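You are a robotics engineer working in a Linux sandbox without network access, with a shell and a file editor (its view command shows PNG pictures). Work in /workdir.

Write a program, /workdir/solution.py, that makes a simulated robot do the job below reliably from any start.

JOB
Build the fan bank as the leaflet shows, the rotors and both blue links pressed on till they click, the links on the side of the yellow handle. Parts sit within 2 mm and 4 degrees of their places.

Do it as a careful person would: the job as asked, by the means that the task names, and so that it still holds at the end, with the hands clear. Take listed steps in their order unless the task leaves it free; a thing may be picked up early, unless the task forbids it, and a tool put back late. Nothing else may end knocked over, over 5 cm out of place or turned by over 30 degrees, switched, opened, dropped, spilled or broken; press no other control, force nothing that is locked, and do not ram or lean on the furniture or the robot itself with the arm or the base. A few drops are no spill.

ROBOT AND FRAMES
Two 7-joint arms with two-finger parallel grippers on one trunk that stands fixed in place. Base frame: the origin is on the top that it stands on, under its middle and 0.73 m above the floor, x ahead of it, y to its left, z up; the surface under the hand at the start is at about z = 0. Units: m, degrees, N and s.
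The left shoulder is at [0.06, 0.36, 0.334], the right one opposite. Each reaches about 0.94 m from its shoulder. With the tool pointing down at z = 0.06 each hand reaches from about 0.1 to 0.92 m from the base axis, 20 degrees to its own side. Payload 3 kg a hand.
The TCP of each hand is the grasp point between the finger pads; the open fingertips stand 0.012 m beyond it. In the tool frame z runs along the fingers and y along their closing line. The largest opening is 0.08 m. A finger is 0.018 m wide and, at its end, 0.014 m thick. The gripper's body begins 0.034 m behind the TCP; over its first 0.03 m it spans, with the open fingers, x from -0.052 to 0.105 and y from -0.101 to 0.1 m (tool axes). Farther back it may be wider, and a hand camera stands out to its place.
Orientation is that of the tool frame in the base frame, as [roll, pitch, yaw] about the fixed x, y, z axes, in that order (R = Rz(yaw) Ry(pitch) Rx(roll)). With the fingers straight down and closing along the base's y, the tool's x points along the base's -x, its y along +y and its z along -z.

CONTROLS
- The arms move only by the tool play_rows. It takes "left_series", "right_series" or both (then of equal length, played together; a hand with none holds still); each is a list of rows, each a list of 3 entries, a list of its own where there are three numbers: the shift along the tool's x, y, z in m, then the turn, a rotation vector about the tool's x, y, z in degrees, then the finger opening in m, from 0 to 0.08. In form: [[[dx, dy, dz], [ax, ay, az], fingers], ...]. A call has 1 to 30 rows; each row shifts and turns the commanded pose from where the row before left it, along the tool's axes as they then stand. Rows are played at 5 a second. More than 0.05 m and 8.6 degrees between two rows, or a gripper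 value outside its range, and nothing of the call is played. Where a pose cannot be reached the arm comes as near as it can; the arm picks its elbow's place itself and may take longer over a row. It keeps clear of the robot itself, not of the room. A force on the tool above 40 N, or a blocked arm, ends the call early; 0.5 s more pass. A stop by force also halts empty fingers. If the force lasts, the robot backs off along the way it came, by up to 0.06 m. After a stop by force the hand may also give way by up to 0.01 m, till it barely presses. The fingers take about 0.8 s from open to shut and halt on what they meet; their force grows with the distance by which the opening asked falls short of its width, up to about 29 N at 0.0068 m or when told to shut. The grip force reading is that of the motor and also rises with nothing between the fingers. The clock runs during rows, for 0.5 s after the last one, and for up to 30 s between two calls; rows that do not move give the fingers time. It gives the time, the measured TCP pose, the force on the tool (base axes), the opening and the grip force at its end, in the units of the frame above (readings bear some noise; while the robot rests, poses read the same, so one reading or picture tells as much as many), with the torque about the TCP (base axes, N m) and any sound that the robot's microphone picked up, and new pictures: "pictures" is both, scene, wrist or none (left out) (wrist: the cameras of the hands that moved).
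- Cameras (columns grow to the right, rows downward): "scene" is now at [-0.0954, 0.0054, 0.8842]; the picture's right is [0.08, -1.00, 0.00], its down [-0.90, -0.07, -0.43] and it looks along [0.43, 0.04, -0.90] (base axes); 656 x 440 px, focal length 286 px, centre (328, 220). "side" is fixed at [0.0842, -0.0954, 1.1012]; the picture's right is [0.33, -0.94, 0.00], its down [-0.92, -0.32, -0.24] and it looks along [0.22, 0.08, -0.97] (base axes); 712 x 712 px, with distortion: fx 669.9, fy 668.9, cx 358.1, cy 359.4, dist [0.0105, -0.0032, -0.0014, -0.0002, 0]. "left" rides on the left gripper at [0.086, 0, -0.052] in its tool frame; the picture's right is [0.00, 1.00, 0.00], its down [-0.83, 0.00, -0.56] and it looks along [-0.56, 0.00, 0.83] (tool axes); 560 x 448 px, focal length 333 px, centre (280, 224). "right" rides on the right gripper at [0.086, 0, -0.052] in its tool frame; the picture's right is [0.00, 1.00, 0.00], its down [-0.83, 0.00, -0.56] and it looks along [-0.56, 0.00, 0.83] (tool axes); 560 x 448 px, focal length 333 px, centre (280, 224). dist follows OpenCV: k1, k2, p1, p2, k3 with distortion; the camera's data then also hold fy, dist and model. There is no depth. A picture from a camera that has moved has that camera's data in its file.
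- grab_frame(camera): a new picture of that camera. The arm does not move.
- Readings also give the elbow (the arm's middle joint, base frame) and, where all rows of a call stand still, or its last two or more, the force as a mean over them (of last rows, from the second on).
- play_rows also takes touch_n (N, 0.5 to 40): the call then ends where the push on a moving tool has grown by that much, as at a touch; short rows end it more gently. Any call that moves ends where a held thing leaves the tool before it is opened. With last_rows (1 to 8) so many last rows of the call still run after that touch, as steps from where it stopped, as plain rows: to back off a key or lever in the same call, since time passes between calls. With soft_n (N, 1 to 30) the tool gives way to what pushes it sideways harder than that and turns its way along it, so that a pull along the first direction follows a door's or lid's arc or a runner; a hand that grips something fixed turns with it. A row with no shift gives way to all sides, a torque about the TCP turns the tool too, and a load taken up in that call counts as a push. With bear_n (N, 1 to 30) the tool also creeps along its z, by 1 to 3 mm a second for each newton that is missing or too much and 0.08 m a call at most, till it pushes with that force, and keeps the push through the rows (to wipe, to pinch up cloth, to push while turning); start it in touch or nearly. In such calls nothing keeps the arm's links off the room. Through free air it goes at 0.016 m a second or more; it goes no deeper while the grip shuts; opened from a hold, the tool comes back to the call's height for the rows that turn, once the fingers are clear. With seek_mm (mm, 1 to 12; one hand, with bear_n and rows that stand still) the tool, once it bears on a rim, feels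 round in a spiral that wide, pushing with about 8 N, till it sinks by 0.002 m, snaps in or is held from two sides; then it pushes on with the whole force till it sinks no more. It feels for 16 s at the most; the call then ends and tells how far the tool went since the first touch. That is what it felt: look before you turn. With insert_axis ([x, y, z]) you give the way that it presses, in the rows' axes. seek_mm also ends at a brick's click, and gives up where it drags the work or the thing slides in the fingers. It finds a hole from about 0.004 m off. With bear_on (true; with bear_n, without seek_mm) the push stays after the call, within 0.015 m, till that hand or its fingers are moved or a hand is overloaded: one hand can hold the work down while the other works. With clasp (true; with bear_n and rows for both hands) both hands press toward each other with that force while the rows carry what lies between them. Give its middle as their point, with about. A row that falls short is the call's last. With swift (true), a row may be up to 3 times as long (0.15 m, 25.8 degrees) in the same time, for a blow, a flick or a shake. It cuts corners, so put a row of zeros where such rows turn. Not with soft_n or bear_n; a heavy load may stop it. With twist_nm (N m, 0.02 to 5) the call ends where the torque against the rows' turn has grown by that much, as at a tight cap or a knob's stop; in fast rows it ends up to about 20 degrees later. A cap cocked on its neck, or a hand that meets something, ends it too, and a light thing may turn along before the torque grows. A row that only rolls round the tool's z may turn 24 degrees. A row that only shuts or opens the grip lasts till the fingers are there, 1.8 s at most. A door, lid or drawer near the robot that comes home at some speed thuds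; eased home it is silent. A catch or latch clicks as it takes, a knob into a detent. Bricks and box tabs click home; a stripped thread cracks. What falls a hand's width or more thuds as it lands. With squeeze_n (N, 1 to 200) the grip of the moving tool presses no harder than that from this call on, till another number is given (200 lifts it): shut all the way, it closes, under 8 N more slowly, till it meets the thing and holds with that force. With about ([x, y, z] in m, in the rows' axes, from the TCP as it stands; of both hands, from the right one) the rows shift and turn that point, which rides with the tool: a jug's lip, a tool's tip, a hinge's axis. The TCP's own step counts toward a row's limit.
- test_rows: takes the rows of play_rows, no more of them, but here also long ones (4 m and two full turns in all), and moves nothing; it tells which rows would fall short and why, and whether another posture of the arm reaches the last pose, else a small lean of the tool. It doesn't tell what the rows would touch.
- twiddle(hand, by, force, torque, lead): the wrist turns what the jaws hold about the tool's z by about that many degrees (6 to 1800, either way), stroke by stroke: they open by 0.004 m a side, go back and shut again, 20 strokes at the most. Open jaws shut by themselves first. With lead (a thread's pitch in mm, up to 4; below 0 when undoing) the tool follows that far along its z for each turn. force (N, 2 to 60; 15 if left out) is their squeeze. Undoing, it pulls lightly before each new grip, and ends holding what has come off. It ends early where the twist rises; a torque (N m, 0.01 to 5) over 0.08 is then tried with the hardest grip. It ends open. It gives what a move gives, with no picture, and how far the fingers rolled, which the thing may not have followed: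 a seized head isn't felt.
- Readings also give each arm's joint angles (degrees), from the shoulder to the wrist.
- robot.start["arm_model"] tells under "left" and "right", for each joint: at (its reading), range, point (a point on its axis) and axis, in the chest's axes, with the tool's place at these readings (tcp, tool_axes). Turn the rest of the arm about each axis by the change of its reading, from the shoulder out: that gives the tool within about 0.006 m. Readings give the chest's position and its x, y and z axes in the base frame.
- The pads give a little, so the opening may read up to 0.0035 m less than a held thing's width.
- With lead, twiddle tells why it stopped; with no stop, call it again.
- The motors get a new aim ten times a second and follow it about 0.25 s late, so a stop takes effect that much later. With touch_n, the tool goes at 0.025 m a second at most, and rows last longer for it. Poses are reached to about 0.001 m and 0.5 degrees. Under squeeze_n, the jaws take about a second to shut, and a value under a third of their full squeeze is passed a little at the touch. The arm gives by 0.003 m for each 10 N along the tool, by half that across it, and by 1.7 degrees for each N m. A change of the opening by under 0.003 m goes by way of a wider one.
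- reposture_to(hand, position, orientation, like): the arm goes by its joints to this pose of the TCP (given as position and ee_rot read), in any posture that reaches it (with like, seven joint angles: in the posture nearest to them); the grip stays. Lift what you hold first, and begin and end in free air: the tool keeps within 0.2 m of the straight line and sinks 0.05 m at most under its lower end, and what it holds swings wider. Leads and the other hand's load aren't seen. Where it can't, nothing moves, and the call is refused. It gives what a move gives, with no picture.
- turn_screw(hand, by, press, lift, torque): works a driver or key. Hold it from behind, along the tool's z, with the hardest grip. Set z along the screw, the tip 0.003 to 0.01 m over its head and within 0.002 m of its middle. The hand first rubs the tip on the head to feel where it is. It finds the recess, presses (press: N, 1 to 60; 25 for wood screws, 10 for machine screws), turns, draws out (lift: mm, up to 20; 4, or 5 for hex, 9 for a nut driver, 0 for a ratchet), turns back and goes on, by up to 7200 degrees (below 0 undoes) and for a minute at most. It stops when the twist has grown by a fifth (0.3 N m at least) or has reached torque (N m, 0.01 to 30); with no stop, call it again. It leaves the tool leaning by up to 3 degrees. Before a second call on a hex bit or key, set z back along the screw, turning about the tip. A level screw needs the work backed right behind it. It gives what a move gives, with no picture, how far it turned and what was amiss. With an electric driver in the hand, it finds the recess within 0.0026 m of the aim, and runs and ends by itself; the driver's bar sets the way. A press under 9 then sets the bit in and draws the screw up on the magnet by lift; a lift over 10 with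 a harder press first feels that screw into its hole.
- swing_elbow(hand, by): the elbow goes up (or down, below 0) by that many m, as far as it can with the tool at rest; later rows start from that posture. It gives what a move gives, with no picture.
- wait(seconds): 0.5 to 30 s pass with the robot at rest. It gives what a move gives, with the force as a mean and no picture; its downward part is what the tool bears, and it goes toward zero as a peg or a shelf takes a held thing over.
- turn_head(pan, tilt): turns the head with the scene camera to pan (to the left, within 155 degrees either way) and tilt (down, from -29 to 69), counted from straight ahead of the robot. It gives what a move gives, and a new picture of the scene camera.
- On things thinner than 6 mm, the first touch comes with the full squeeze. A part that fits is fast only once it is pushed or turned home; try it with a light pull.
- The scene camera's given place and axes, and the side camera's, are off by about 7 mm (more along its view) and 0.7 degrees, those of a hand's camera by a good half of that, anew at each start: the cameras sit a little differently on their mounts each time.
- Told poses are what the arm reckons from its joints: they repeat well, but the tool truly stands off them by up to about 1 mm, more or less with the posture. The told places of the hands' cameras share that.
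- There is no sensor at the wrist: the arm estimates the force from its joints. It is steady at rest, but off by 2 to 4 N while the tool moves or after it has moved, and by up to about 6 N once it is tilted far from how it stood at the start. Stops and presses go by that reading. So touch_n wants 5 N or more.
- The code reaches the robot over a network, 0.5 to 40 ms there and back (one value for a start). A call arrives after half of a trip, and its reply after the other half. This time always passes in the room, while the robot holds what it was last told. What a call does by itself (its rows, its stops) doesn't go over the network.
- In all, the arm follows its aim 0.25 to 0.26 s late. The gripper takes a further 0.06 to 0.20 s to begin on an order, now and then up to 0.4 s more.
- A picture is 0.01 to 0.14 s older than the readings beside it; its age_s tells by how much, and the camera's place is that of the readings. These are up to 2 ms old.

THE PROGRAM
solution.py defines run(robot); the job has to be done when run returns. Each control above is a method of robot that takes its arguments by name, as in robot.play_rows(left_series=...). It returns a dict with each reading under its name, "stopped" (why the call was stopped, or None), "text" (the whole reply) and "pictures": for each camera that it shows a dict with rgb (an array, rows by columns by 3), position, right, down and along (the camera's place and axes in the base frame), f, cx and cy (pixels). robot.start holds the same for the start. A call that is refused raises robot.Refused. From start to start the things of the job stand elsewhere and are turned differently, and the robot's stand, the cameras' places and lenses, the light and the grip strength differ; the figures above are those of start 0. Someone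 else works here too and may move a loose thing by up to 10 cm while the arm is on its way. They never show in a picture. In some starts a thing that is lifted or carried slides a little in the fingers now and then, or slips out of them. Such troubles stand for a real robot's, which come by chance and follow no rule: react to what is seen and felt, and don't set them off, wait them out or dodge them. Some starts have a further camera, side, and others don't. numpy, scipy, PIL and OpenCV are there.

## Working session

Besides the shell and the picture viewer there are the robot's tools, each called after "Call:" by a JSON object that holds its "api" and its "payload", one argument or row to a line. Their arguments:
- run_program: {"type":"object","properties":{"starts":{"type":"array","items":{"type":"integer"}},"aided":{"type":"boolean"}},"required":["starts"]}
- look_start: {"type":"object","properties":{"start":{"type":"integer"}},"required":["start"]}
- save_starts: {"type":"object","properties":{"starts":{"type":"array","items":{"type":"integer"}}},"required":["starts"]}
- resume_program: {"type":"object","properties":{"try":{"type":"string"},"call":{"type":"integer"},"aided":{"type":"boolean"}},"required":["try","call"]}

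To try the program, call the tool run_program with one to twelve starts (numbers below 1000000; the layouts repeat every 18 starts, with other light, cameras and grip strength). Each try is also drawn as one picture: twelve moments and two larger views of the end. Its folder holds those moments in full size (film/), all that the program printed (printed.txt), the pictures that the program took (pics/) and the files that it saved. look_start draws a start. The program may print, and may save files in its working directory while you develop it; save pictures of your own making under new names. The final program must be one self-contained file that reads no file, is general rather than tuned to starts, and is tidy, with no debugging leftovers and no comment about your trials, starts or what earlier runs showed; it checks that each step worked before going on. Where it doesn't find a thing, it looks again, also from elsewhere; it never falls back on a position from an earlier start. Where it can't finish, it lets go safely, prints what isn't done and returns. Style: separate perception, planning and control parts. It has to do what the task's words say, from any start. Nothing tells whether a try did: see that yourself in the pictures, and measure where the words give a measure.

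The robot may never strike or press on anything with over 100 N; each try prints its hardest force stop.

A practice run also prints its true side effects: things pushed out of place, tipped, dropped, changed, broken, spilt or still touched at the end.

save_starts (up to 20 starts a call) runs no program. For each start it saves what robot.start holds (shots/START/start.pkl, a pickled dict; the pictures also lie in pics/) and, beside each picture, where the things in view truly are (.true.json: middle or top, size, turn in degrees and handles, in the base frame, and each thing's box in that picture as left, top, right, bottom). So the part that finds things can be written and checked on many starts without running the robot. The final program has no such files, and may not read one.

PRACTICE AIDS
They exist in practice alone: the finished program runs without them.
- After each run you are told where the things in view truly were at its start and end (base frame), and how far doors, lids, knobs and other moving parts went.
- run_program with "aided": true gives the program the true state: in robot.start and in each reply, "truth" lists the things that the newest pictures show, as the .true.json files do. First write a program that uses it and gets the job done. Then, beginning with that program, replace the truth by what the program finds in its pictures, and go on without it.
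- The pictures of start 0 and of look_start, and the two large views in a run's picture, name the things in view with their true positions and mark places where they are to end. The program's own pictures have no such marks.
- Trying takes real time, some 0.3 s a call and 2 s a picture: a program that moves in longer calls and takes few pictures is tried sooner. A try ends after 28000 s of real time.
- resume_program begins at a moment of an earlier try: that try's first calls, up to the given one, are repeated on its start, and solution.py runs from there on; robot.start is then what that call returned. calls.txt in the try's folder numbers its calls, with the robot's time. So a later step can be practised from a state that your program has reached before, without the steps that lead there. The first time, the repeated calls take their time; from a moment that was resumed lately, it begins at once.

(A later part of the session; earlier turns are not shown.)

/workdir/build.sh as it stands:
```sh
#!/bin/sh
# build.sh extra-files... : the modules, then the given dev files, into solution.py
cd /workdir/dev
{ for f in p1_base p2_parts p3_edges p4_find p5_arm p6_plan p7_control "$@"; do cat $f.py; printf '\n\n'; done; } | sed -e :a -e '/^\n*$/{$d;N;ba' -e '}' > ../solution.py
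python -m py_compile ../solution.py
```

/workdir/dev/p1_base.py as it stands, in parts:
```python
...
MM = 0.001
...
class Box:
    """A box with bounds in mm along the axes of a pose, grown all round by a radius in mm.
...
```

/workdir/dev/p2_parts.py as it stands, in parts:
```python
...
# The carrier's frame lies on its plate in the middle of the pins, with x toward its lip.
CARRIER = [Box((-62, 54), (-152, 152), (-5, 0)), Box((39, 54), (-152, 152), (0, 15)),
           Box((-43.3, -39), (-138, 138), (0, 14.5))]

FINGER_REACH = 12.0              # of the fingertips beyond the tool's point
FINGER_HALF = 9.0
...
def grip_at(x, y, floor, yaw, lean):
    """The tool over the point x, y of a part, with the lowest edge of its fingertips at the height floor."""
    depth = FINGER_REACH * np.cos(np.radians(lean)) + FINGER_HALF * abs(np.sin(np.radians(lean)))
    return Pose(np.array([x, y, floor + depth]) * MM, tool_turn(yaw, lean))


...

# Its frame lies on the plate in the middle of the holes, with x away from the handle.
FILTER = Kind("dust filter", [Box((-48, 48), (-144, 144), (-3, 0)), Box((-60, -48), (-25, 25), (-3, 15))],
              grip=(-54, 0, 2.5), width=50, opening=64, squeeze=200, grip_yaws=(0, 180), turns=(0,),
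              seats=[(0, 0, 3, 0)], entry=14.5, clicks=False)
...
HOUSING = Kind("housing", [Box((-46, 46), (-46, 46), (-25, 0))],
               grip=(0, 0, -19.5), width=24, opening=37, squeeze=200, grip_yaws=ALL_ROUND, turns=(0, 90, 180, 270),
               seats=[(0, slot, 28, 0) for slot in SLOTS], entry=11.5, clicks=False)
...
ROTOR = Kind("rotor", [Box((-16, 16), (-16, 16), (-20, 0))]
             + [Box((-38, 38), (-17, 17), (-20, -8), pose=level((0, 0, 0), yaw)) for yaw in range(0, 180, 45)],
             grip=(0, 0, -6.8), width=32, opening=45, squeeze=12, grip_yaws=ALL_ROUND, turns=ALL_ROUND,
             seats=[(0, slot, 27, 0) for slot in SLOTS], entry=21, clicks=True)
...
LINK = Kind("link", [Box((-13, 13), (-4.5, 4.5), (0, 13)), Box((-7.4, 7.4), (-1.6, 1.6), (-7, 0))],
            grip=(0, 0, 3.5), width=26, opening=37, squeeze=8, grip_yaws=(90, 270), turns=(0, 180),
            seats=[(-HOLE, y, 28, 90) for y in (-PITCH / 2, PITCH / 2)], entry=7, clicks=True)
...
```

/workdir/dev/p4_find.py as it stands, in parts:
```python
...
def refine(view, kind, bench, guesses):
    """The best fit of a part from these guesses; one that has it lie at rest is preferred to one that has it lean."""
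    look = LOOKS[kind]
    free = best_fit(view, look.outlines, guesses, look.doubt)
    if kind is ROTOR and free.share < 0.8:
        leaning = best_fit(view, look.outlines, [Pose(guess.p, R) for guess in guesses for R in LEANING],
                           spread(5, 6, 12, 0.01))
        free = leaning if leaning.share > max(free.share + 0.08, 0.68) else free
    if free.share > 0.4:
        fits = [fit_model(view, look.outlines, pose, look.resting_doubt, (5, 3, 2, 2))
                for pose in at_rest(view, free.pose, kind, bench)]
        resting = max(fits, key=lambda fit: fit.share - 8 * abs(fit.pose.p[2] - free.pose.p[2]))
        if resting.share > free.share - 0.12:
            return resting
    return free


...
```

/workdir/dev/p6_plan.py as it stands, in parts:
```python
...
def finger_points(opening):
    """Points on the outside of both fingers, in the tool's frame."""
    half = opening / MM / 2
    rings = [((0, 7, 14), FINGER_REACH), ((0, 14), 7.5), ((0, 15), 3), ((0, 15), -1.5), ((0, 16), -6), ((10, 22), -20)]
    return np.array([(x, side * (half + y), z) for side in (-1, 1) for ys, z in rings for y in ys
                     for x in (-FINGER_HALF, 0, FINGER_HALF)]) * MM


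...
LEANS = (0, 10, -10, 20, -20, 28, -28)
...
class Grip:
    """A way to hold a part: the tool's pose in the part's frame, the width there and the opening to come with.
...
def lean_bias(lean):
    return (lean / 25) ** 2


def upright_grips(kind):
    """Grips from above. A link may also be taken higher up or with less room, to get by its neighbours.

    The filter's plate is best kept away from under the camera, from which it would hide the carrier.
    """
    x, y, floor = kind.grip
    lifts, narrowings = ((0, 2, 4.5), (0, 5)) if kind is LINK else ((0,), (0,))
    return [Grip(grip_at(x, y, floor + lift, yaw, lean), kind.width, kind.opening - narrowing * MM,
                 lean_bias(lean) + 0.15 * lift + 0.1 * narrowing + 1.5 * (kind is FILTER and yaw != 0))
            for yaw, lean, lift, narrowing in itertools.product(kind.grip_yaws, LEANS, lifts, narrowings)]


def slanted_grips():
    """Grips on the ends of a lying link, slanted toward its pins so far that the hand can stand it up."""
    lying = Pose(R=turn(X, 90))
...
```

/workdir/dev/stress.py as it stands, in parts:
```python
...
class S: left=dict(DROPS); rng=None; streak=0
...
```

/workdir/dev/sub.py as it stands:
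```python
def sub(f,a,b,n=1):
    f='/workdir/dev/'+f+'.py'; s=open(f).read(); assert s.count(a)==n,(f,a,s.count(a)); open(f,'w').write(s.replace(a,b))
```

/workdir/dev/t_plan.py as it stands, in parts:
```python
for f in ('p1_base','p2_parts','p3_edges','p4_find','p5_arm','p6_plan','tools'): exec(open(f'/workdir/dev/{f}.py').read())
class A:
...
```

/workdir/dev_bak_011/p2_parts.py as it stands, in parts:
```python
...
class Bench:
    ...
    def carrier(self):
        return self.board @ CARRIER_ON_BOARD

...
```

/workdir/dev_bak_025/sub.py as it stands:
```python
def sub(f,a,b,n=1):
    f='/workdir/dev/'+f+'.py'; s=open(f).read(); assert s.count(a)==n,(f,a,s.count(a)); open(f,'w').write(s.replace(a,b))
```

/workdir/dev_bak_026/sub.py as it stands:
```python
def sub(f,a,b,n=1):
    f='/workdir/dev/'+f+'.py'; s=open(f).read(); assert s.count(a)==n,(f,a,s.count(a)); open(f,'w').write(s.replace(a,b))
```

```bash
cd /workdir && rm -rf dev_bak_027 && cp -r dev dev_bak_027 && python dev/t_plan.py 0 3 8 13 > /tmp/before.txt; cat /tmp/before.txt
python - <<'E'
exec(open('dev/sub.py').read())
sub('p4_find','max(free.share + 0.08, 0.68)','max(free.share + 0.08, 0.78)')
sub('p2_parts','''CARRIER = [Box((-62, 54), (-152, 152), (-5, 0)), Box((39, 54), (-152, 152), (0, 15)),
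           Box((-43.3, -39), (-138, 138), (0, 14.5))]''','''CARRIER = [Box((-62, 54), (-152, 152), (-5, 0)), Box((39, 54), (-152, 152), (0, 15)),
           Box((-43.3, -39), (-138, -39), (0, 14.5)), Box((-43.3, -39), (39, 138), (0, 14.5))]''')
sub('p6_plan','''    return np.array([(x, side * (half + y), z) for side in (-1, 1) for ys, z in rings for y in ys
                     for x in (-FINGER_HALF, 0, FINGER_HALF)]) * MM''','''    return np.array([(x, side * (half + y), z) for side in (-1, 1) for ys, z in rings for y in ys
                     for x in np.linspace(-FINGER_HALF, FINGER_HALF, 5 if z == FINGER_REACH else 3)]) * MM''')
sub('p6_plan','''    """Grips from above. A link may also be taken higher up or with less room, to get by its neighbours.

    The filter's plate is best kept away from under the camera, from which it would hide the carrier.
    """
    x, y, floor = kind.grip
    lifts, narrowings = ((0, 2, 4.5), (0, 5)) if kind is LINK else ((0,), (0,))
    return [Grip(grip_at(x, y, floor + lift, yaw, lean), kind.width, kind.opening - narrowing * MM,
                 lean_bias(lean) + 0.15 * lift + 0.1 * narrowing + 1.5 * (kind is FILTER and yaw != 0))
            for yaw, lean, lift, narrowing in itertools.product(kind.grip_yaws, LEANS, lifts, narrowings)]
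''','''    """Grips from above. A link may also be taken higher up or with less room, to get by its neighbours.

    The filter's plate is best kept away from under the camera, from which it would hide the carrier. Where there is
    no room at the ends of its handle, that is taken by its sides.
    """
    x, y, floor = kind.grip
    lifts, narrowings = ((0, 2, 4.5), (0, 5)) if kind is LINK else ((0,), (0,))
    grips = [Grip(grip_at(x, y, floor + lift, yaw, lean), kind.width, kind.opening - narrowing * MM,
                  lean_bias(lean) + 0.15 * lift + 0.1 * narrowing + 1.5 * (kind is FILTER and yaw != 0))
             for yaw, lean, lift, narrowing in itertools.product(kind.grip_yaws, LEANS, lifts, narrowings)]
    return grips + [Grip(grip_at(x, y, floor, yaw, lean), HANDLE * MM, 2 * HANDLE * MM, lean_bias(lean) + 3.5)
                    for yaw, lean in itertools.product((90, 270), LEANS) if kind is FILTER]
''')
sub('p2_parts','''# Its frame lies on the plate in the middle of the holes, with x away from the handle.
''','''# Its frame lies on the plate in the middle of the holes, with x away from the handle.
HANDLE = 12.0                    # the handle's thickness
''')
E
python dev/t_plan.py 0 3 8 13; grep -n "filter\|FILTER" runs/027_start617/log.txt | head -40
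```

```text
 0 F: r0.9/10 H: r1.5/-10 r0.9/-10 r0.5 R: l0.8 l1.2/-10 l0.7 L: l1.2/45>st l0.8/10 l2.6>SPOT l0.9/45>st r0.8 20s
 3 F: l2.3/20 H: r0.9 l1.6/20 l0.6 R: l0.5 l1.2/-10 l0.7 L: l1.3/45>st l0.8/10 l2.7>SPOT l0.9/45>st r0.8 17s
 8 F: r2.0/20 H: r0.7 r1.1/-10 r0.8/-10 R: l0.7 l0.9/-10 r0.8 L: l4.3>SPOT l1.0/45>st l0.7/10 l2.1/-32>st l0.7/10 22s
13 F: r1.0/10 H: r1.0/-10 l1.5/20 l0.8/10 R: l0.4 l0.7 l0.9/10 L: l1.7/10 l1.9/20 12s
 0 F: r0.9/10 H: r1.5/-10 r0.9/-10 r0.5 R: l0.8 l1.2/-10 l0.7 L: l1.2/45>st l0.8/10 l2.6>SPOT l0.9/45>st r0.8 21s
 3 F: l2.3/20 H: r0.9 l1.6/20 l0.6 R: l0.5 l1.2/-10 l0.7 L: l1.3/45>st l0.8/10 l2.7>SPOT l0.9/45>st r0.8 19s
 8 F: r2.0/20 H: r0.7 r1.1/-10 r0.8/-10 R: l0.7 l0.9/-10 r0.8 L: l4.3>SPOT l1.0/45>st l0.7/10 l2.1/-32>st l0.7/10 24s
13 F: r1.0/10 H: r1.0/-10 l1.5/20 l0.8/10 R: l0.4 l0.7 l0.9/10 L: l1.7/10 l1.9/20 12s
6:[63 83s] PLAN dust filter [ 451.8 -113.9   26. ] [0.1 0.  0.1] left cost 0.5 lean 10 open 64 seat [ 46  30   7 115   6  42  47]
7:[67 90s]   v14 measure dust filter [ 451.8 -113.9   25.7] [-0.   0.1  0.1] d[ 0.  -0.  -0.2] [-0.1  0.1  0. ] 0.73   TRUE [ 446. -115.   32.] y-90.0 t0
9:[69 92s]   v15 follow dust filter [ 451.8 -113.8   25.7] [-0.   0.1  0.1] d[ 0.   0.1 -0.1] [ 0. -0.  0.] 0.73   TRUE [ 446. -115.   32.] y-90.0 t0
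12:[78 103s] DROP dust filter path 0.71 [-13.7   1.2  63.3] [-0.2  0.2  0.3]
15:[82 106s]    TRUTH [('filter', [338, -113, 43], 16)]
16:[82 106s] PLAN dust filter [ 345.3 -112.8   38.3] [  0.  -15.4   0.3] left cost 0.7 lean -5 open 64 seat [ 67  21  -3 133 -10  24  74]
17:[86 114s]   v17 measure dust filter [ 345.4 -112.8   38. ] [ -0.  -16.    0.2] d[ 0.1 -0.  -0.3] [-0.  -0.7 -0.1] 0.80   TRUE [ 338. -113.   43.] y-90.0 t16
19:[91 118s]   v18 follow dust filter [ 345.6 -112.6   38.1] [ -0.  -16.1   0.2] d[0.2 0.1 0.2] [ 0. -0.  0.] 0.78   TRUE [ 338. -113.   43.] y-90.0 t16
22:[99 129s] DROP dust filter path 0.79 [-48.    5.5  79.2] [  0.1 -16.1   0.1]
25:[104 134s]    TRUTH [('filter', [306, -109, 37], 10)]
26:[104 134s] PLAN dust filter [ 313.5 -108.1   31.8] [ 0.  -9.5  0.6] left cost 2.3 lean 10 open 64 seat [ 55  21  10 132  11  33  56]
27:[108 142s]   v20 measure dust filter [ 313.2 -108.5   32. ] [-0.1 -9.8  0.6] d[-0.3 -0.4  0.1] [-0.1 -0.2  0. ] 0.80   TRUE [ 306. -109.   37.] y-89.0 t10
29:[113 146s]   v21 follow dust filter [ 313.1 -108.2   31.9] [-0.1 -9.8  0.7] d[-0.1  0.3 -0.1] [ 0.  -0.   0.1] 0.81   TRUE [ 306. -109.   37.] y-89.0 t10
31:the fingers did not get hold of the dust filter
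33:[122 156s]    TRUTH [('filter', [306, -109, 37], 10)]
34:[122 156s] PLAN dust filter [ 313.4 -108.6   32.3] [-0.1 -9.4  0.6] left cost 3.6 lean 10 open 64 seat [ 54  21  11 132  11  33  56]
35:[125 163s]   v23 measure dust filter [ 313.  -108.5   32. ] [-0.  -9.8  0.6] d[-0.4  0.1 -0.2] [ 0.1 -0.4  0. ] 0.80   TRUE [ 306. -109.   37.] y-89.0 t10
37:[130 168s]   v24 follow dust filter [ 313.3 -108.2   32. ] [-0.  -9.8  0.7] d[0.3 0.3 0. ] [-0.   0.   0.1] 0.81   TRUE [ 306. -109.   37.] y-89.0 t10
39:the fingers did not get hold of the dust filter
41:[139 177s]    TRUTH [('filter', [306, -109, 37], 10)]
42:[139 177s] PLAN dust filter [ 313.1 -108.5   32.3] [-0.1 -9.6  0.6] left cost 4.9 lean 10 open 64 seat [ 55  20  10 132  11  32  56]
43:[142 184s]   v26 measure dust filter [ 313.3 -108.7   32.1] [-0.1 -9.8  0.7] d[ 0.1 -0.2 -0.2] [ 0.  -0.3  0.1] 0.82   TRUE [ 306. -109.   37.] y-89.0 t10
45:[147 188s]   v27 follow dust filter [ 313.1 -108.3   32. ] [-0.1 -9.8  0.7] d[-0.1  0.4 -0. ] [ 0. -0.  0.] 0.80   TRUE [ 306. -109.   37.] y-89.0 t10
47:the fingers did not get hold of the dust filter
49:[156 198s]    TRUTH [('filter', [306, -109, 37], 10)]
50:[156 198s] PLAN dust filter [ 312.8 -108.4   32. ] [-0.1 -9.5  0.6] left cost 5.1 lean -10 open 64 seat [  15   31   48  132  -23   34 -100]
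51:[161 209s]   v29 measure dust filter [ 313.4 -108.6   31.7] [ 0.  -9.7  0.5] d[ 0.6 -0.1 -0.3] [ 0.1 -0.2 -0.1] 0.81   TRUE [ 306. -109.   37.] y-89.0 t10
53:[166 214s]   v30 follow dust filter [ 313.5 -108.6   31.6] [  0.  -10.    0.6] d[ 0.  -0.1 -0.1] [ 0.  -0.2  0.1] 0.83   TRUE [ 306. -109.   37.] y-89.0 t10
55:the fingers did not get hold of the dust filter
57:[176 225s]    TRUTH [('filter', [306, -109, 37], 10)]
58:[176 225s] PLAN dust filter [ 313.4 -108.3   32.1] [ 0.3 -9.8  0.6] left cost 3.8 lean 18 open 64 seat [ 51  22  12 129  18  39  48]
59:[180 234s]   v32 measure dust filter [ 313.5 -108.6   31.6] [-0.1 -9.4  0.7] d[ 0.1 -0.3 -0.5] [-0.3  0.3  0. ] 0.80   TRUE [ 306. -109.   37.] y-89.0 t10
61:[185 238s]   v33 follow dust filter [ 313.  -108.4   31.6] [-0.1 -9.4  0.7] d[-0.5  0.2 -0. ] [-0. -0. -0.] 0.84   TRUE [ 306. -109.   37.] y-89.0 t10
63:the fingers did not get hold of the dust filter
65:[194 248s]    TRUTH [('filter', [306, -109, 37], 10)]
66:[194 248s] PLAN dust filter [ 313.3 -108.3   31.8] [-0.  -9.5  0.6] left cost 5.4 lean 18 open 64 seat [ 50  22  14 129  18  39  48]
67:[197 255s]   v35 measure dust filter [ 313.2 -108.2   31.5] [-0.1 -9.3  0.7] d[-0.1  0.2 -0.3] [-0.   0.3  0.1] 0.80   TRUE [ 306. -109.   37.] y-89.0 t10
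69:[202 260s]   v36 follow dust filter [ 313.2 -108.5   31.5] [-0.  -9.3  0.5] d[-0.1 -0.3 -0.1] [ 0.  -0.1 -0.2] 0.83   TRUE [ 306. -109.   37.] y-89.0 t10
71:the fingers did not get hold of the dust filter
81:<run_path>.Trouble: the fingers did not get hold of the dust filter
```

```bash
cd /workdir
cat > dev/d_fil.py <<'E'
DROPS={FILTER:2,HOUSING:0,ROTOR:4,LINK:0}
E
cat > dev/stress3.py <<'E'
_target0=_target
def _target(job,kind,goals):
    if kind is FILTER:
        return 'path 1.00', job.bench.carrier(np.array([S.rng.uniform(8,20),S.rng.uniform(-7,7),0])*MM)
    return _target0(job,kind,goals)
E
./build.sh p8_job dbg d_fil stress stress3
```

```text
(no output)
```

Call:
{"api": "run_program", "payload": {
  "starts": [621,622,623,624],
  "aided": true
}}

```text
start 621: the program ran to its end; ended at 603 s after 501 calls; force stops 0; side effects: none; picture: runs/028_start621/film.png
truly, at the start (base frame, m): dust filter middle [0.446, -0.015, 0.032], turned -90.0 degrees; fan housing middle [0.218, 0.211, 0.027], turned -108.0 degrees; fan housing middle [0.265, 0.352, 0.027], turned 77.0 degrees; fan housing middle [0.425, 0.296, 0.027], turned -117.0 degrees; pink rotor middle [0.28, -0.24, 0.024], turned -90.0 degrees; pink rotor middle [0.28, -0.36, 0.024], turned -90.0 degrees; pink rotor middle [0.405, -0.35, 0.024], turned -90.0 degrees; blue link middle [0.475, -0.305, 0.019], turned -2.0 degrees; blue link middle [0.495, -0.386, 0.019], turned 159.0 degrees; fan leaflet middle [0.63, -0.015, 0.133], turned -90.0 degrees; teal work board middle [0.36, -0.015, 0.012], turned -90.0 degrees; fan carrier middle [0.296, -0.015, 0.024], turned -90.0 degrees
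truly, at the end (base frame, m): dust filter middle [0.294, -0.015, 0.028], turned -90.0 degrees; fan housing middle [0.3, -0.108, 0.035], turned -90.0 degrees; fan housing middle [0.3, 0.079, 0.035], turned 0.0 degrees; fan housing middle [0.301, -0.015, 0.035], turned -90.0 degrees; pink rotor middle [0.3, -0.108, 0.036], turned -92.0 degrees; pink rotor middle [0.301, -0.015, 0.036], turned -59.0 degrees; pink rotor middle [0.3, 0.079, 0.036], turned -89.0 degrees; blue link middle [0.475, -0.305, 0.019], turned -2.0 degrees; blue link middle [0.495, -0.386, 0.019], turned 159.0 degrees
[78] dropped on purpose
[107] dropped on purpose
[157] the housing slipped out of the fingers
[216] the housing slipped out of the fingers
[224] the housing is not where it was seen
[321] dropped on purpose
[344] dropped on purpose
[406] dropped on purpose
[467] dropped on purpose
[498] Stopping: enough.
[501] Not done: link 1 is not fitted, link 2 is not fitted.

start 622: the program ran to its end; ended at 521 s after 438 calls; force stops 0; side effects: none; picture: runs/028_start622/film.png
truly, at the start (base frame, m): dust filter middle [0.396, -0.065, 0.032], turned -90.0 degrees; fan housing middle [0.235, 0.163, 0.027], turned -90.0 degrees; fan housing middle [0.313, 0.319, 0.027], turned 107.0 degrees; fan housing middle [0.382, 0.178, 0.027], turned 25.0 degrees; pink rotor middle [0.23, -0.29, 0.024], turned -90.0 degrees; pink rotor middle [0.23, -0.41, 0.024], turned -90.0 degrees; pink rotor middle [0.355, -0.4, 0.024], turned -90.0 degrees; blue link middle [0.327, -0.318, 0.019], turned -156.0 degrees; blue link middle [0.478, -0.368, 0.01], turned -58.0 degrees; fan leaflet middle [0.58, -0.065, 0.133], turned -90.0 degrees; teal work board middle [0.31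, -0.065, 0.012], turned -90.0 degrees; fan carrier middle [0.246, -0.065, 0.024], turned -90.0 degrees
truly, at the end (base frame, m): dust filter middle [0.245, -0.066, 0.028], turned -90.0 degrees; fan housing middle [0.25, -0.159, 0.035], turned -90.0 degrees; fan housing middle [0.25, 0.029, 0.035], turned 90.0 degrees; fan housing middle [0.25, -0.065, 0.035], turned 0.0 degrees; pink rotor middle [0.25, -0.159, 0.036], turned -100.0 degrees; pink rotor middle [0.25, -0.065, 0.036], turned -89.0 degrees; pink rotor middle [0.251, 0.029, 0.036], turned -60.0 degrees; blue link middle [0.327, -0.318, 0.019], turned -156.0 degrees; blue link middle [0.478, -0.368, 0.01], turned -58.0 degrees
[83] dropped on purpose
[105] dropped on purpose
[272] dropped on purpose
[296] dropped on purpose
[354] dropped on purpose
[399] dropped on purpose
[435] Stopping: enough.
[438] Not done: link 1 is not fitted, link 2 is not fitted.

start 623: the program ran to its end; ended at 533 s after 450 calls; force stops 0; side effects: none; picture: runs/028_start623/film.png
truly, at the start (base frame, m): dust filter middle [0.446, -0.015, 0.032], turned -90.0 degrees; fan housing middle [0.229, 0.234, 0.027], turned -45.0 degrees; fan housing middle [0.313, 0.382, 0.027], turned -50.0 degrees; fan housing middle [0.465, 0.35, 0.027], turned 33.0 degrees; pink rotor middle [0.28, -0.24, 0.024], turned -90.0 degrees; pink rotor middle [0.28, -0.36, 0.024], turned -90.0 degrees; pink rotor middle [0.405, -0.35, 0.024], turned -90.0 degrees; blue link middle [0.192, -0.049, 0.01], turned -30.0 degrees; blue link middle [0.426, -0.27, 0.019], turned -149.0 degrees; fan leaflet middle [0.63, -0.015, 0.133], turned -90.0 degrees; teal work board middle [0.36, -0.015, 0.012], turned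 -90.0 degrees; fan carrier middle [0.296, -0.015, 0.024], turned -90.0 degrees
truly, at the end (base frame, m): dust filter middle [0.294, -0.015, 0.028], turned -90.0 degrees; fan housing middle [0.3, -0.108, 0.035], turned -180.0 degrees; fan housing middle [0.3, 0.08, 0.035], turned -90.0 degrees; fan housing middle [0.301, -0.015, 0.035], turned 0.0 degrees; pink rotor middle [0.3, -0.108, 0.036], turned -73.0 degrees; pink rotor middle [0.301, -0.015, 0.036], turned -98.0 degrees; pink rotor middle [0.3, 0.08, 0.036], turned -63.0 degrees; blue link middle [0.192, -0.049, 0.01], turned -30.0 degrees; blue link middle [0.426, -0.27, 0.019], turned -149.0 degrees
[85] dropped on purpose
[106] dropped on purpose
[281] dropped on purpose
[305] dropped on purpose
[357] the left arm has no free way
[365] dropped on purpose
[410] dropped on purpose
[447] Stopping: enough.
[450] Not done: link 1 is not fitted, link 2 is not fitted.

start 624: the program ran to its end; ended at 519 s after 451 calls; force stops 0; side effects: none; picture: runs/028_start624/film.png
truly, at the start (base frame, m): dust filter middle [0.446, 0.085, 0.032], turned -90.0 degrees; fan housing middle [0.285, 0.313, 0.027], turned -90.0 degrees; fan housing middle [0.258, 0.458, 0.027], turned 30.0 degrees; fan housing middle [0.451, 0.334, 0.027], turned 86.0 degrees; pink rotor middle [0.28, -0.14, 0.024], turned -90.0 degrees; pink rotor middle [0.28, -0.26, 0.024], turned -90.0 degrees; pink rotor middle [0.405, -0.25, 0.024], turned -90.0 degrees; blue link middle [0.426, -0.085, 0.019], turned 102.0 degrees; blue link middle [0.293, -0.34, 0.01], turned 12.0 degrees; fan leaflet middle [0.633, 0.034, 0.133], turned -90.0 degrees; teal work board middle [0.36, 0.085, 0.012], turned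 -90.0 degrees
truly, at the end (base frame, m): dust filter middle [0.294, 0.086, 0.028], turned -90.0 degrees; fan housing middle [0.3, -0.009, 0.035], turned -90.0 degrees; fan housing middle [0.299, 0.179, 0.035], turned 0.0 degrees; fan housing middle [0.3, 0.085, 0.035], turned 90.0 degrees; pink rotor middle [0.301, -0.009, 0.036], turned -101.0 degrees; pink rotor middle [0.301, 0.085, 0.036], turned -45.0 degrees; pink rotor middle [0.299, 0.179, 0.036], turned -60.0 degrees; blue link middle [0.426, -0.085, 0.019], turned 102.0 degrees; blue link middle [0.293, -0.34, 0.01], turned 12.0 degrees
[84] dropped on purpose
[109] dropped on purpose
[274] dropped on purpose
[298] dropped on purpose
[349] dropped on purpose
[413] dropped on purpose
[448] Stopping: enough.
[451] Not done: link 1 is not fitted, link 2 is not fitted.
```

```bash
cd /workdir; for s in 621 622 623 624; do echo == $s; grep -n "PLAN dust\|DROP\|TRUTH\|press\|grasp" runs/028_start$s/log.txt | cut -c1-190 | head -40; done
```

```text
== 621
6:[61 88s] PLAN dust filter [452.2 -14.3  26. ] [0.  0.  0.2] left cost 0.5 lean 10 open 64 seat [ 39  21   7 131   8  36  39]
11:[72 107s]     grasp True 49.3 32.5
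12:[77 112s] DROP dust filter path 1.00 [-41.1  -5.   62.9] [-0.   0.3  0.1]
15:[81 117s]    TRUTH [('filter', [311, -20, 38], 11)]
19:[92 134s] PLAN dust filter [318.2 -19.9  33. ] [  0.1 -10.3   0.2] left cost 4.0 lean 0 open 24 seat [ 79  10 -17 152 -25  15  -4]
24:[103 152s]     grasp True 11.5 33.0
25:[106 155s] DROP dust filter path 1.00 [-42.3   4.4  74.1] [ -0.1 -10.3  -0. ]
28:[110 159s]    TRUTH [('filter', [311, -10, 38], 11)]
29:[110 159s] PLAN dust filter [318.3  -9.9  32.9] [  0.1 -10.2   0.4] left cost 4.0 lean 0 open 24 seat [ 79   9 -19 154 -26  14  -4]
34:[121 176s]     grasp True 11.5 33.2
42:[135 192s]     pressed dust filter left -0.3 d[ 0.3 -0.6 -0.3] [-0.1  0.   0.1] []
51:[156 220s]     grasp True 23.0 32.9
54:[161 226s]    TRUTH [('housing', [218, 211, 27], 0), ('housing', [265, 352, 27], 0), ('housing', [425, 296, 27], 0)]
60:[175 243s]     grasp True 23.0 33.1
68:[195 264s]     pressed housing left -1.6 d[-0.   0.6 -1.6] [-0.1  0.2 -0.1] []
77:[212 283s]     grasp True 23.0 33.1
81:[220 292s]    TRUTH [('housing', [300, -109, 35], 0), ('housing', [265, 352, 27], 0), ('housing', [386, 200, 27], 0)]
86:[227 300s]    TRUTH [('housing', [300, -109, 35], 0), ('housing', [265, 352, 27], 0), ('housing', [381, 265, 27], 0)]
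92:[237 312s]     grasp True 23.0 33.0
100:[255 330s]     pressed housing left -0.1 d[-0.1 -0.1 -0.1] [-0.   0.   0.1] []
109:[274 353s]     grasp True 22.7 33.0
117:[293 373s]     pressed housing left -0.4 d[-0.3 -0.2 -0.4] [ 0.4 -0.2  0.1] []
126:[315 401s]     grasp True 30.8 9.6
127:[320 406s] DROP rotor path 0.99 [ -61.7 -104.9   79.7] [ 0.1  0.1 -0. ]
130:[324 411s]    TRUTH [('rotor', [299, -116, 51], 14), ('rotor', [280, -360, 24], 0), ('rotor', [405, -350, 24], 0)]
138:[340 427s]     grasp True 31.1 9.8
139:[343 430s] DROP rotor path 0.78 [-54.9 -92.8  88.7] [-13.7   0.2   0.1]
142:[348 436s]    TRUTH [('rotor', [305, -113, 51], 14), ('rotor', [280, -360, 24], 0), ('rotor', [405, -350, 24], 0)]
150:[365 454s]     grasp True 31.4 9.5
159:[381 471s]     pressed rotor left -0.1 d[ 0.5 -0.3 -0.1] [-0.3 -0.2 -0.6] [('r', 0)]
168:[398 491s]     grasp True 31.1 9.7
169:[405 499s] DROP rotor path 0.82 [-62.3 -60.5  80.6] [-0.1  0.1 -0.1]
172:[409 503s]    TRUTH [('rotor', [300, -108, 36], 0), ('rotor', [298, -76, 57], 1), ('rotor', [405, -350, 24], 0)]
178:[423 517s]     grasp True 31.4 10.0
187:[440 534s]     pressed rotor left 0.0 d[ 0.4 -0.3  0. ] [-0.1  0.1  0.3] [('r', 0), ('r', 1)]
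196:[457 554s]     grasp True 30.8 9.6
197:[466 564s] DROP rotor path 0.89 [-48.3  44.2  80. ] [-0.  -0.1  0.2]
200:[470 568s]    TRUTH [('rotor', [300, -108, 36], 0), ('rotor', [301, -15, 36], 0), ('rotor', [312, 29, 57], 0)]
206:[485 584s]     grasp True 30.8 9.7
215:[495 596s]     pressed rotor left 0.3 d[0.1 0.1 0.3] [-0.  0.  0.] [('r', 0), ('r', 1), ('r', 2)]
== 622
6:[65 89s] PLAN dust filter [402.  -64.7  26. ] [0.  0.  0.2] left cost 0.6 lean 10 open 64 seat [ 44  21  10 130   8  35  47]
11:[77 107s]     grasp True 49.2 42.4
12:[82 112s] DROP dust filter path 1.00 [-43.1   3.2  63.4] [-0.1 -0.2  0.1]
15:[86 115s]    TRUTH [('filter', [259, -62, 38], 10)]
16:[86 115s] PLAN dust filter [266.5 -61.6  32.8] [ -0.  -10.2   0.2] left cost 4.1 lean 9 open 24 seat [ 65  14   7 142 -26  34   6]
21:[101 136s]     grasp True 11.2 43.2
22:[104 139s] DROP dust filter path 1.00 [-46.2  -5.6  74.1] [  0.3 -10.3  -1.8]
25:[108 143s]    TRUTH [('filter', [257, -71, 37], 10)]
26:[108 143s] PLAN dust filter [263.8 -70.9  32.3] [ 0.2 -9.5 -1.6] left cost 4.1 lean 10 open 24 seat [ 69  14   4 140 -24  34   3]
31:[122 165s]     grasp True 11.2 43.5
39:[137 179s]     pressed dust filter left -0.5 d[ 0.6 -0.9 -0.5] [-0.1  0.   0.3] []
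48:[154 200s]     grasp True 22.7 42.5
56:[173 220s]     pressed housing left 0.1 d[ 0.1 -0.1  0.1] [-0.1 -0.   0. ] []
65:[188 236s]     grasp True 22.8 42.9
73:[207 254s]     pressed housing left -0.3 d[ 0.   0.1 -0.3] [-0.2 -0.1 -0.2] []
82:[228 282s]     grasp True 22.8 42.4
90:[247 302s]     pressed housing left -0.4 d[ 0.5 -0.  -0.4] [-0.1  0.1  0.1] []
99:[267 331s]     grasp True 31.2 11.1
100:[271 335s] DROP rotor path 0.27 [ -71.6 -199.2   80.5] [ -0.3   0.  -11.1]
103:[276 341s]    TRUTH [('rotor', [240, -264, 24], 0), ('rotor', [230, -410, 24], 0), ('rotor', [355, -400, 24], 0)]
109:[291 359s]     grasp True 30.8 10.2
110:[295 363s] DROP rotor path 0.98 [-63.7 -96.8  80.1] [ 0.4 -0.1 -0.3]
113:[299 367s]    TRUTH [('rotor', [248, -161, 50], 10), ('rotor', [230, -410, 24], 0), ('rotor', [355, -400, 24], 0)]
121:[313 383s]     grasp True 31.0 11.5
130:[329 400s]     pressed rotor left -0.8 d[ 0.2 -1.  -0.8] [-0.   0.2  0.1] [('r', 0)]
139:[345 419s]     grasp True 31.0 10.2
140:[353 428s] DROP rotor path 0.98 [-64.8  -9.7  80.2] [ 0.1 -0.  -0.3]
143:[358 434s]    TRUTH [('rotor', [250, -159, 36], 0), ('rotor', [250, -65, 38], 0), ('rotor', [355, -400, 24], 0)]
149:[369 447s]     grasp True 31.0 11.9
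152:[373 451s]     pressed rotor left -0.8 d[ 0.1 -1.3 -0.8] [-0.   0.1 -0. ] [('r', 0), ('r', 1)]
161:[390 470s]     grasp True 30.7 10.4
162:[398 480s] DROP rotor path 0.79 [-45.    6.8  80.2] [ 0.2  0.2 -0.4]
165:[403 485s]    TRUTH [('rotor', [250, -159, 36], 0), ('rotor', [250, -65, 36], 0), ('rotor', [265, -58, 57], 0)]
171:[417 498s]     grasp True 30.9 12.2
180:[432 514s]     pressed rotor left 0.5 d[-0.   0.2  0.5] [ 0.1 -0.2 -0. ] [('r', 0), ('r', 1), ('r', 2)]
192:    if kind is LINK and not DROPS[LINK]: raise Unfinished('enough')
== 623
6:[66 86s] PLAN dust filter [452.6 -14.   26. ] [0.  0.  0.1] left cost 0.5 lean 10 open 64 seat [ 39  21   8 131   8  36  39]
11:[79 103s]     grasp True 49.5 22.9
12:[84 108s] DROP dust filter path 1.00 [-45.1   3.5  63.7] [-0.1  0.4  0.2]
15:[88 113s]    TRUTH [('filter', [306, -11, 37], 10)]
16:[88 113s] PLAN dust filter [313.5  -9.9  32.2] [-0.1 -9.5  0.3] left cost 4.0 lean 0 open 24 seat [ 77   9 -16 154 -25  14  -4]
21:[101 133s]     grasp True 11.4 22.6
22:[105 138s] DROP dust filter path 1.00 [-44.6   6.6  73.4] [-0.1 -9.7  0.3]
25:[109 142s]    TRUTH [('filter', [309, -8, 38], 10)]
26:[109 142s] PLAN dust filter [316.2  -7.3  32.7] [ 0.1 -9.9  0.3] left cost 4.0 lean 0 open 24 seat [ 78   9 -18 154 -26  14  -4]
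31:[122 161s]     grasp True 11.4 23.6
39:[138 178s]     pressed dust filter left -0.4 d[ 0.4 -0.5 -0.4] [-0.   0.1 -0.2] []
48:[159 206s]     grasp True 23.1 22.9
56:[178 226s]     pressed housing left -0.8 d[ 0.2  0.3 -0.8] [-0.   0.1  0.1] []
65:[199 251s]     grasp True 23.1 23.1
73:[217 270s]     pressed housing left 0.5 d[ 0.  -0.3  0.5] [ 0.1 -0.1  0. ] []
82:[238 296s]     grasp True 22.8 23.1
90:[258 317s]     pressed housing left -0.8 d[ 0.1  0.6 -0.8] [-0.3  0.1 -0.2] []
99:[276 340s]     grasp True 30.9 10.8
100:[280 345s] DROP rotor path 0.87 [ -65.8 -111.5   80.7] [-0.2  0.2 -0.1]
103:[284 349s]    TRUTH [('rotor', [301, -115, 51], 14), ('rotor', [280, -360, 24], 0), ('rotor', [405, -350, 24], 0)]
111:[301 367s]     grasp True 31.2 10.6
112:[304 370s] DROP rotor path 0.37 [ -53.3 -103.6   89.3] [-13.2   0.7   2.2]
115:[309 375s]    TRUTH [('rotor', [305, -111, 51], 13), ('rotor', [280, -360, 24], 0), ('rotor', [405, -350, 24], 0)]
123:[326 392s]     grasp True 30.9 10.4
132:[342 409s]     pressed rotor left -0.1 d[-0.1 -0.4 -0.1] [ 0.3 -0.3  0.2] [('r', 0)]
141:[356 426s]     grasp True 30.9 11.0
143:[364 437s] DROP rotor path 0.96 [-63.5 -15.4  80.4] [-0.  -0.1 -0.1]
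146:[368 442s]    TRUTH [('rotor', [300, -109, 36], 0), ('rotor', [301, -15, 38], 0), ('rotor', [405, -350, 24], 0)]
152:[382 456s]     grasp True 31.2 10.9
155:[386 460s]     pressed rotor left -0.5 d[-0.  -0.6 -0.5] [-0.1  0.  -0. ] [('r', 0), ('r', 1)]
164:[403 479s]     grasp True 30.9 11.2
165:[409 486s] DROP rotor path 0.42 [  -1.1 -162.1   80.5] [-0.3 -0.1 -4.2]
168:[413 490s]    TRUTH [('rotor', [300, -109, 36], 0), ('rotor', [301, -15, 36], 0), ('rotor', [367, -169, 39], 24)]
174:[424 504s]     grasp True 31.2 10.3
183:[444 526s]     pressed rotor left -0.6 d[ 0.1 -0.6 -0.6] [-0.3 -0.1 -0.2] [('r', 0), ('r', 1), ('r', 2)]
195:    if kind is LINK and not DROPS[LINK]: raise Unfinished('enough')
== 624
6:[64 84s] PLAN dust filter [452.7  84.4  26. ] [-0.  -0.1 -0.3] left cost 0.6 lean 9 open 64 seat [ 27  13  10 144   7  31  31]
11:[78 103s]     grasp True 49.4 23.9
12:[83 109s] DROP dust filter path 1.00 [-42.   -3.   63.3] [-0.2  0.1  0.2]
15:[87 113s]    TRUTH [('filter', [310, 82, 38], 10)]
16:[87 113s] PLAN dust filter [317.3  81.6  32.6] [ -0.  -10.2  -0. ] right cost 4.4 lean 0 open 24 seat [ 63  16   2 141 -28  21   1]
21:[105 138s]     grasp True 11.6 23.9
22:[108 142s] DROP dust filter path 1.00 [-50.4  -4.9  74.4] [  0.  -10.3   0.1]
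25:[112 146s]    TRUTH [('filter', [304, 81, 37], 10)]
26:[112 146s] PLAN dust filter [310.9  80.2  31.9] [-0.  -9.2 -0.2] right cost 3.9 lean 0 open 24 seat [ 72  15  -6 142 -21  20  -4]
31:[126 165s]     grasp True 11.6 24.7
39:[141 181s]     pressed dust filter left -0.3 d[ 0.6  0.2 -0.3] [0.  0.  0.2] []
48:[157 199s]     grasp True 22.9 24.0
56:[177 219s]     pressed housing left 0.0 d[0.8 0.1 0. ] [-0.1 -0.   0.1] []
65:[195 240s]     grasp True 23.2 24.0
73:[214 260s]     pressed housing left -0.7 d[-0.4  0.3 -0.7] [-0.  -0.2  0.1] []
82:[235 287s]     grasp True 22.8 23.7
90:[253 305s]     pressed housing left -0.0 d[ 0.  -0.5 -0. ] [ 0.1  0.  -0. ] []
99:[270 323s]     grasp True 31.0 11.1
100:[273 326s] DROP rotor path 0.40 [ -66.3 -171.    80.1] [ 0.1 -0.1  2.5]
103:[277 330s]    TRUTH [('rotor', [294, -84, 42], 28), ('rotor', [280, -260, 24], 0), ('rotor', [405, -250, 24], 0)]
111:[294 349s]     grasp True 31.4 11.6
112:[297 353s] DROP rotor path 0.45 [ -66.8 -133.2   95.8] [27.3  1.5 -9.1]
115:[302 358s]    TRUTH [('rotor', [295, -40, 57], 2), ('rotor', [280, -260, 24], 0), ('rotor', [405, -250, 24], 0)]
121:[313 371s]     grasp True 31.2 10.3
130:[329 386s]     pressed rotor left 0.5 d[0.3 0.4 0.5] [0.3 0.1 0.4] [('r', 0)]
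139:[344 403s]     grasp True 31.2 11.0
140:[348 407s] DROP rotor path 0.20 [ -73.8 -265.3   80.1] [ 0.5 -0.1 14.7]
143:[352 411s]    TRUTH [('rotor', [301, -9, 36], 0), ('rotor', [285, -180, 24], 0), ('rotor', [405, -250, 24], 0)]
149:[366 426s]     grasp True 31.2 11.5
158:[386 447s]     pressed rotor left 0.6 d[ 0.4 -0.   0.6] [ 0.  -0.3 -0.1] [('r', 0), ('r', 1)]
167:[403 467s]     grasp True 31.2 11.2
168:[412 477s] DROP rotor path 0.88 [-52.6  38.9  80.2] [0.  0.3 0. ]
171:[417 483s]    TRUTH [('rotor', [301, -9, 36], 0), ('rotor', [301, 85, 36], 0), ('rotor', [308, 124, 57], 2)]
177:[429 496s]     grasp True 30.9 10.4
186:[445 512s]     pressed rotor left -0.6 d[-0.5 -0.3 -0.6] [-0.  -0.3  0. ] [('r', 0), ('r', 1), ('r', 2)]
198:    if kind is LINK and not DROPS[LINK]: raise Unfinished('enough')
```

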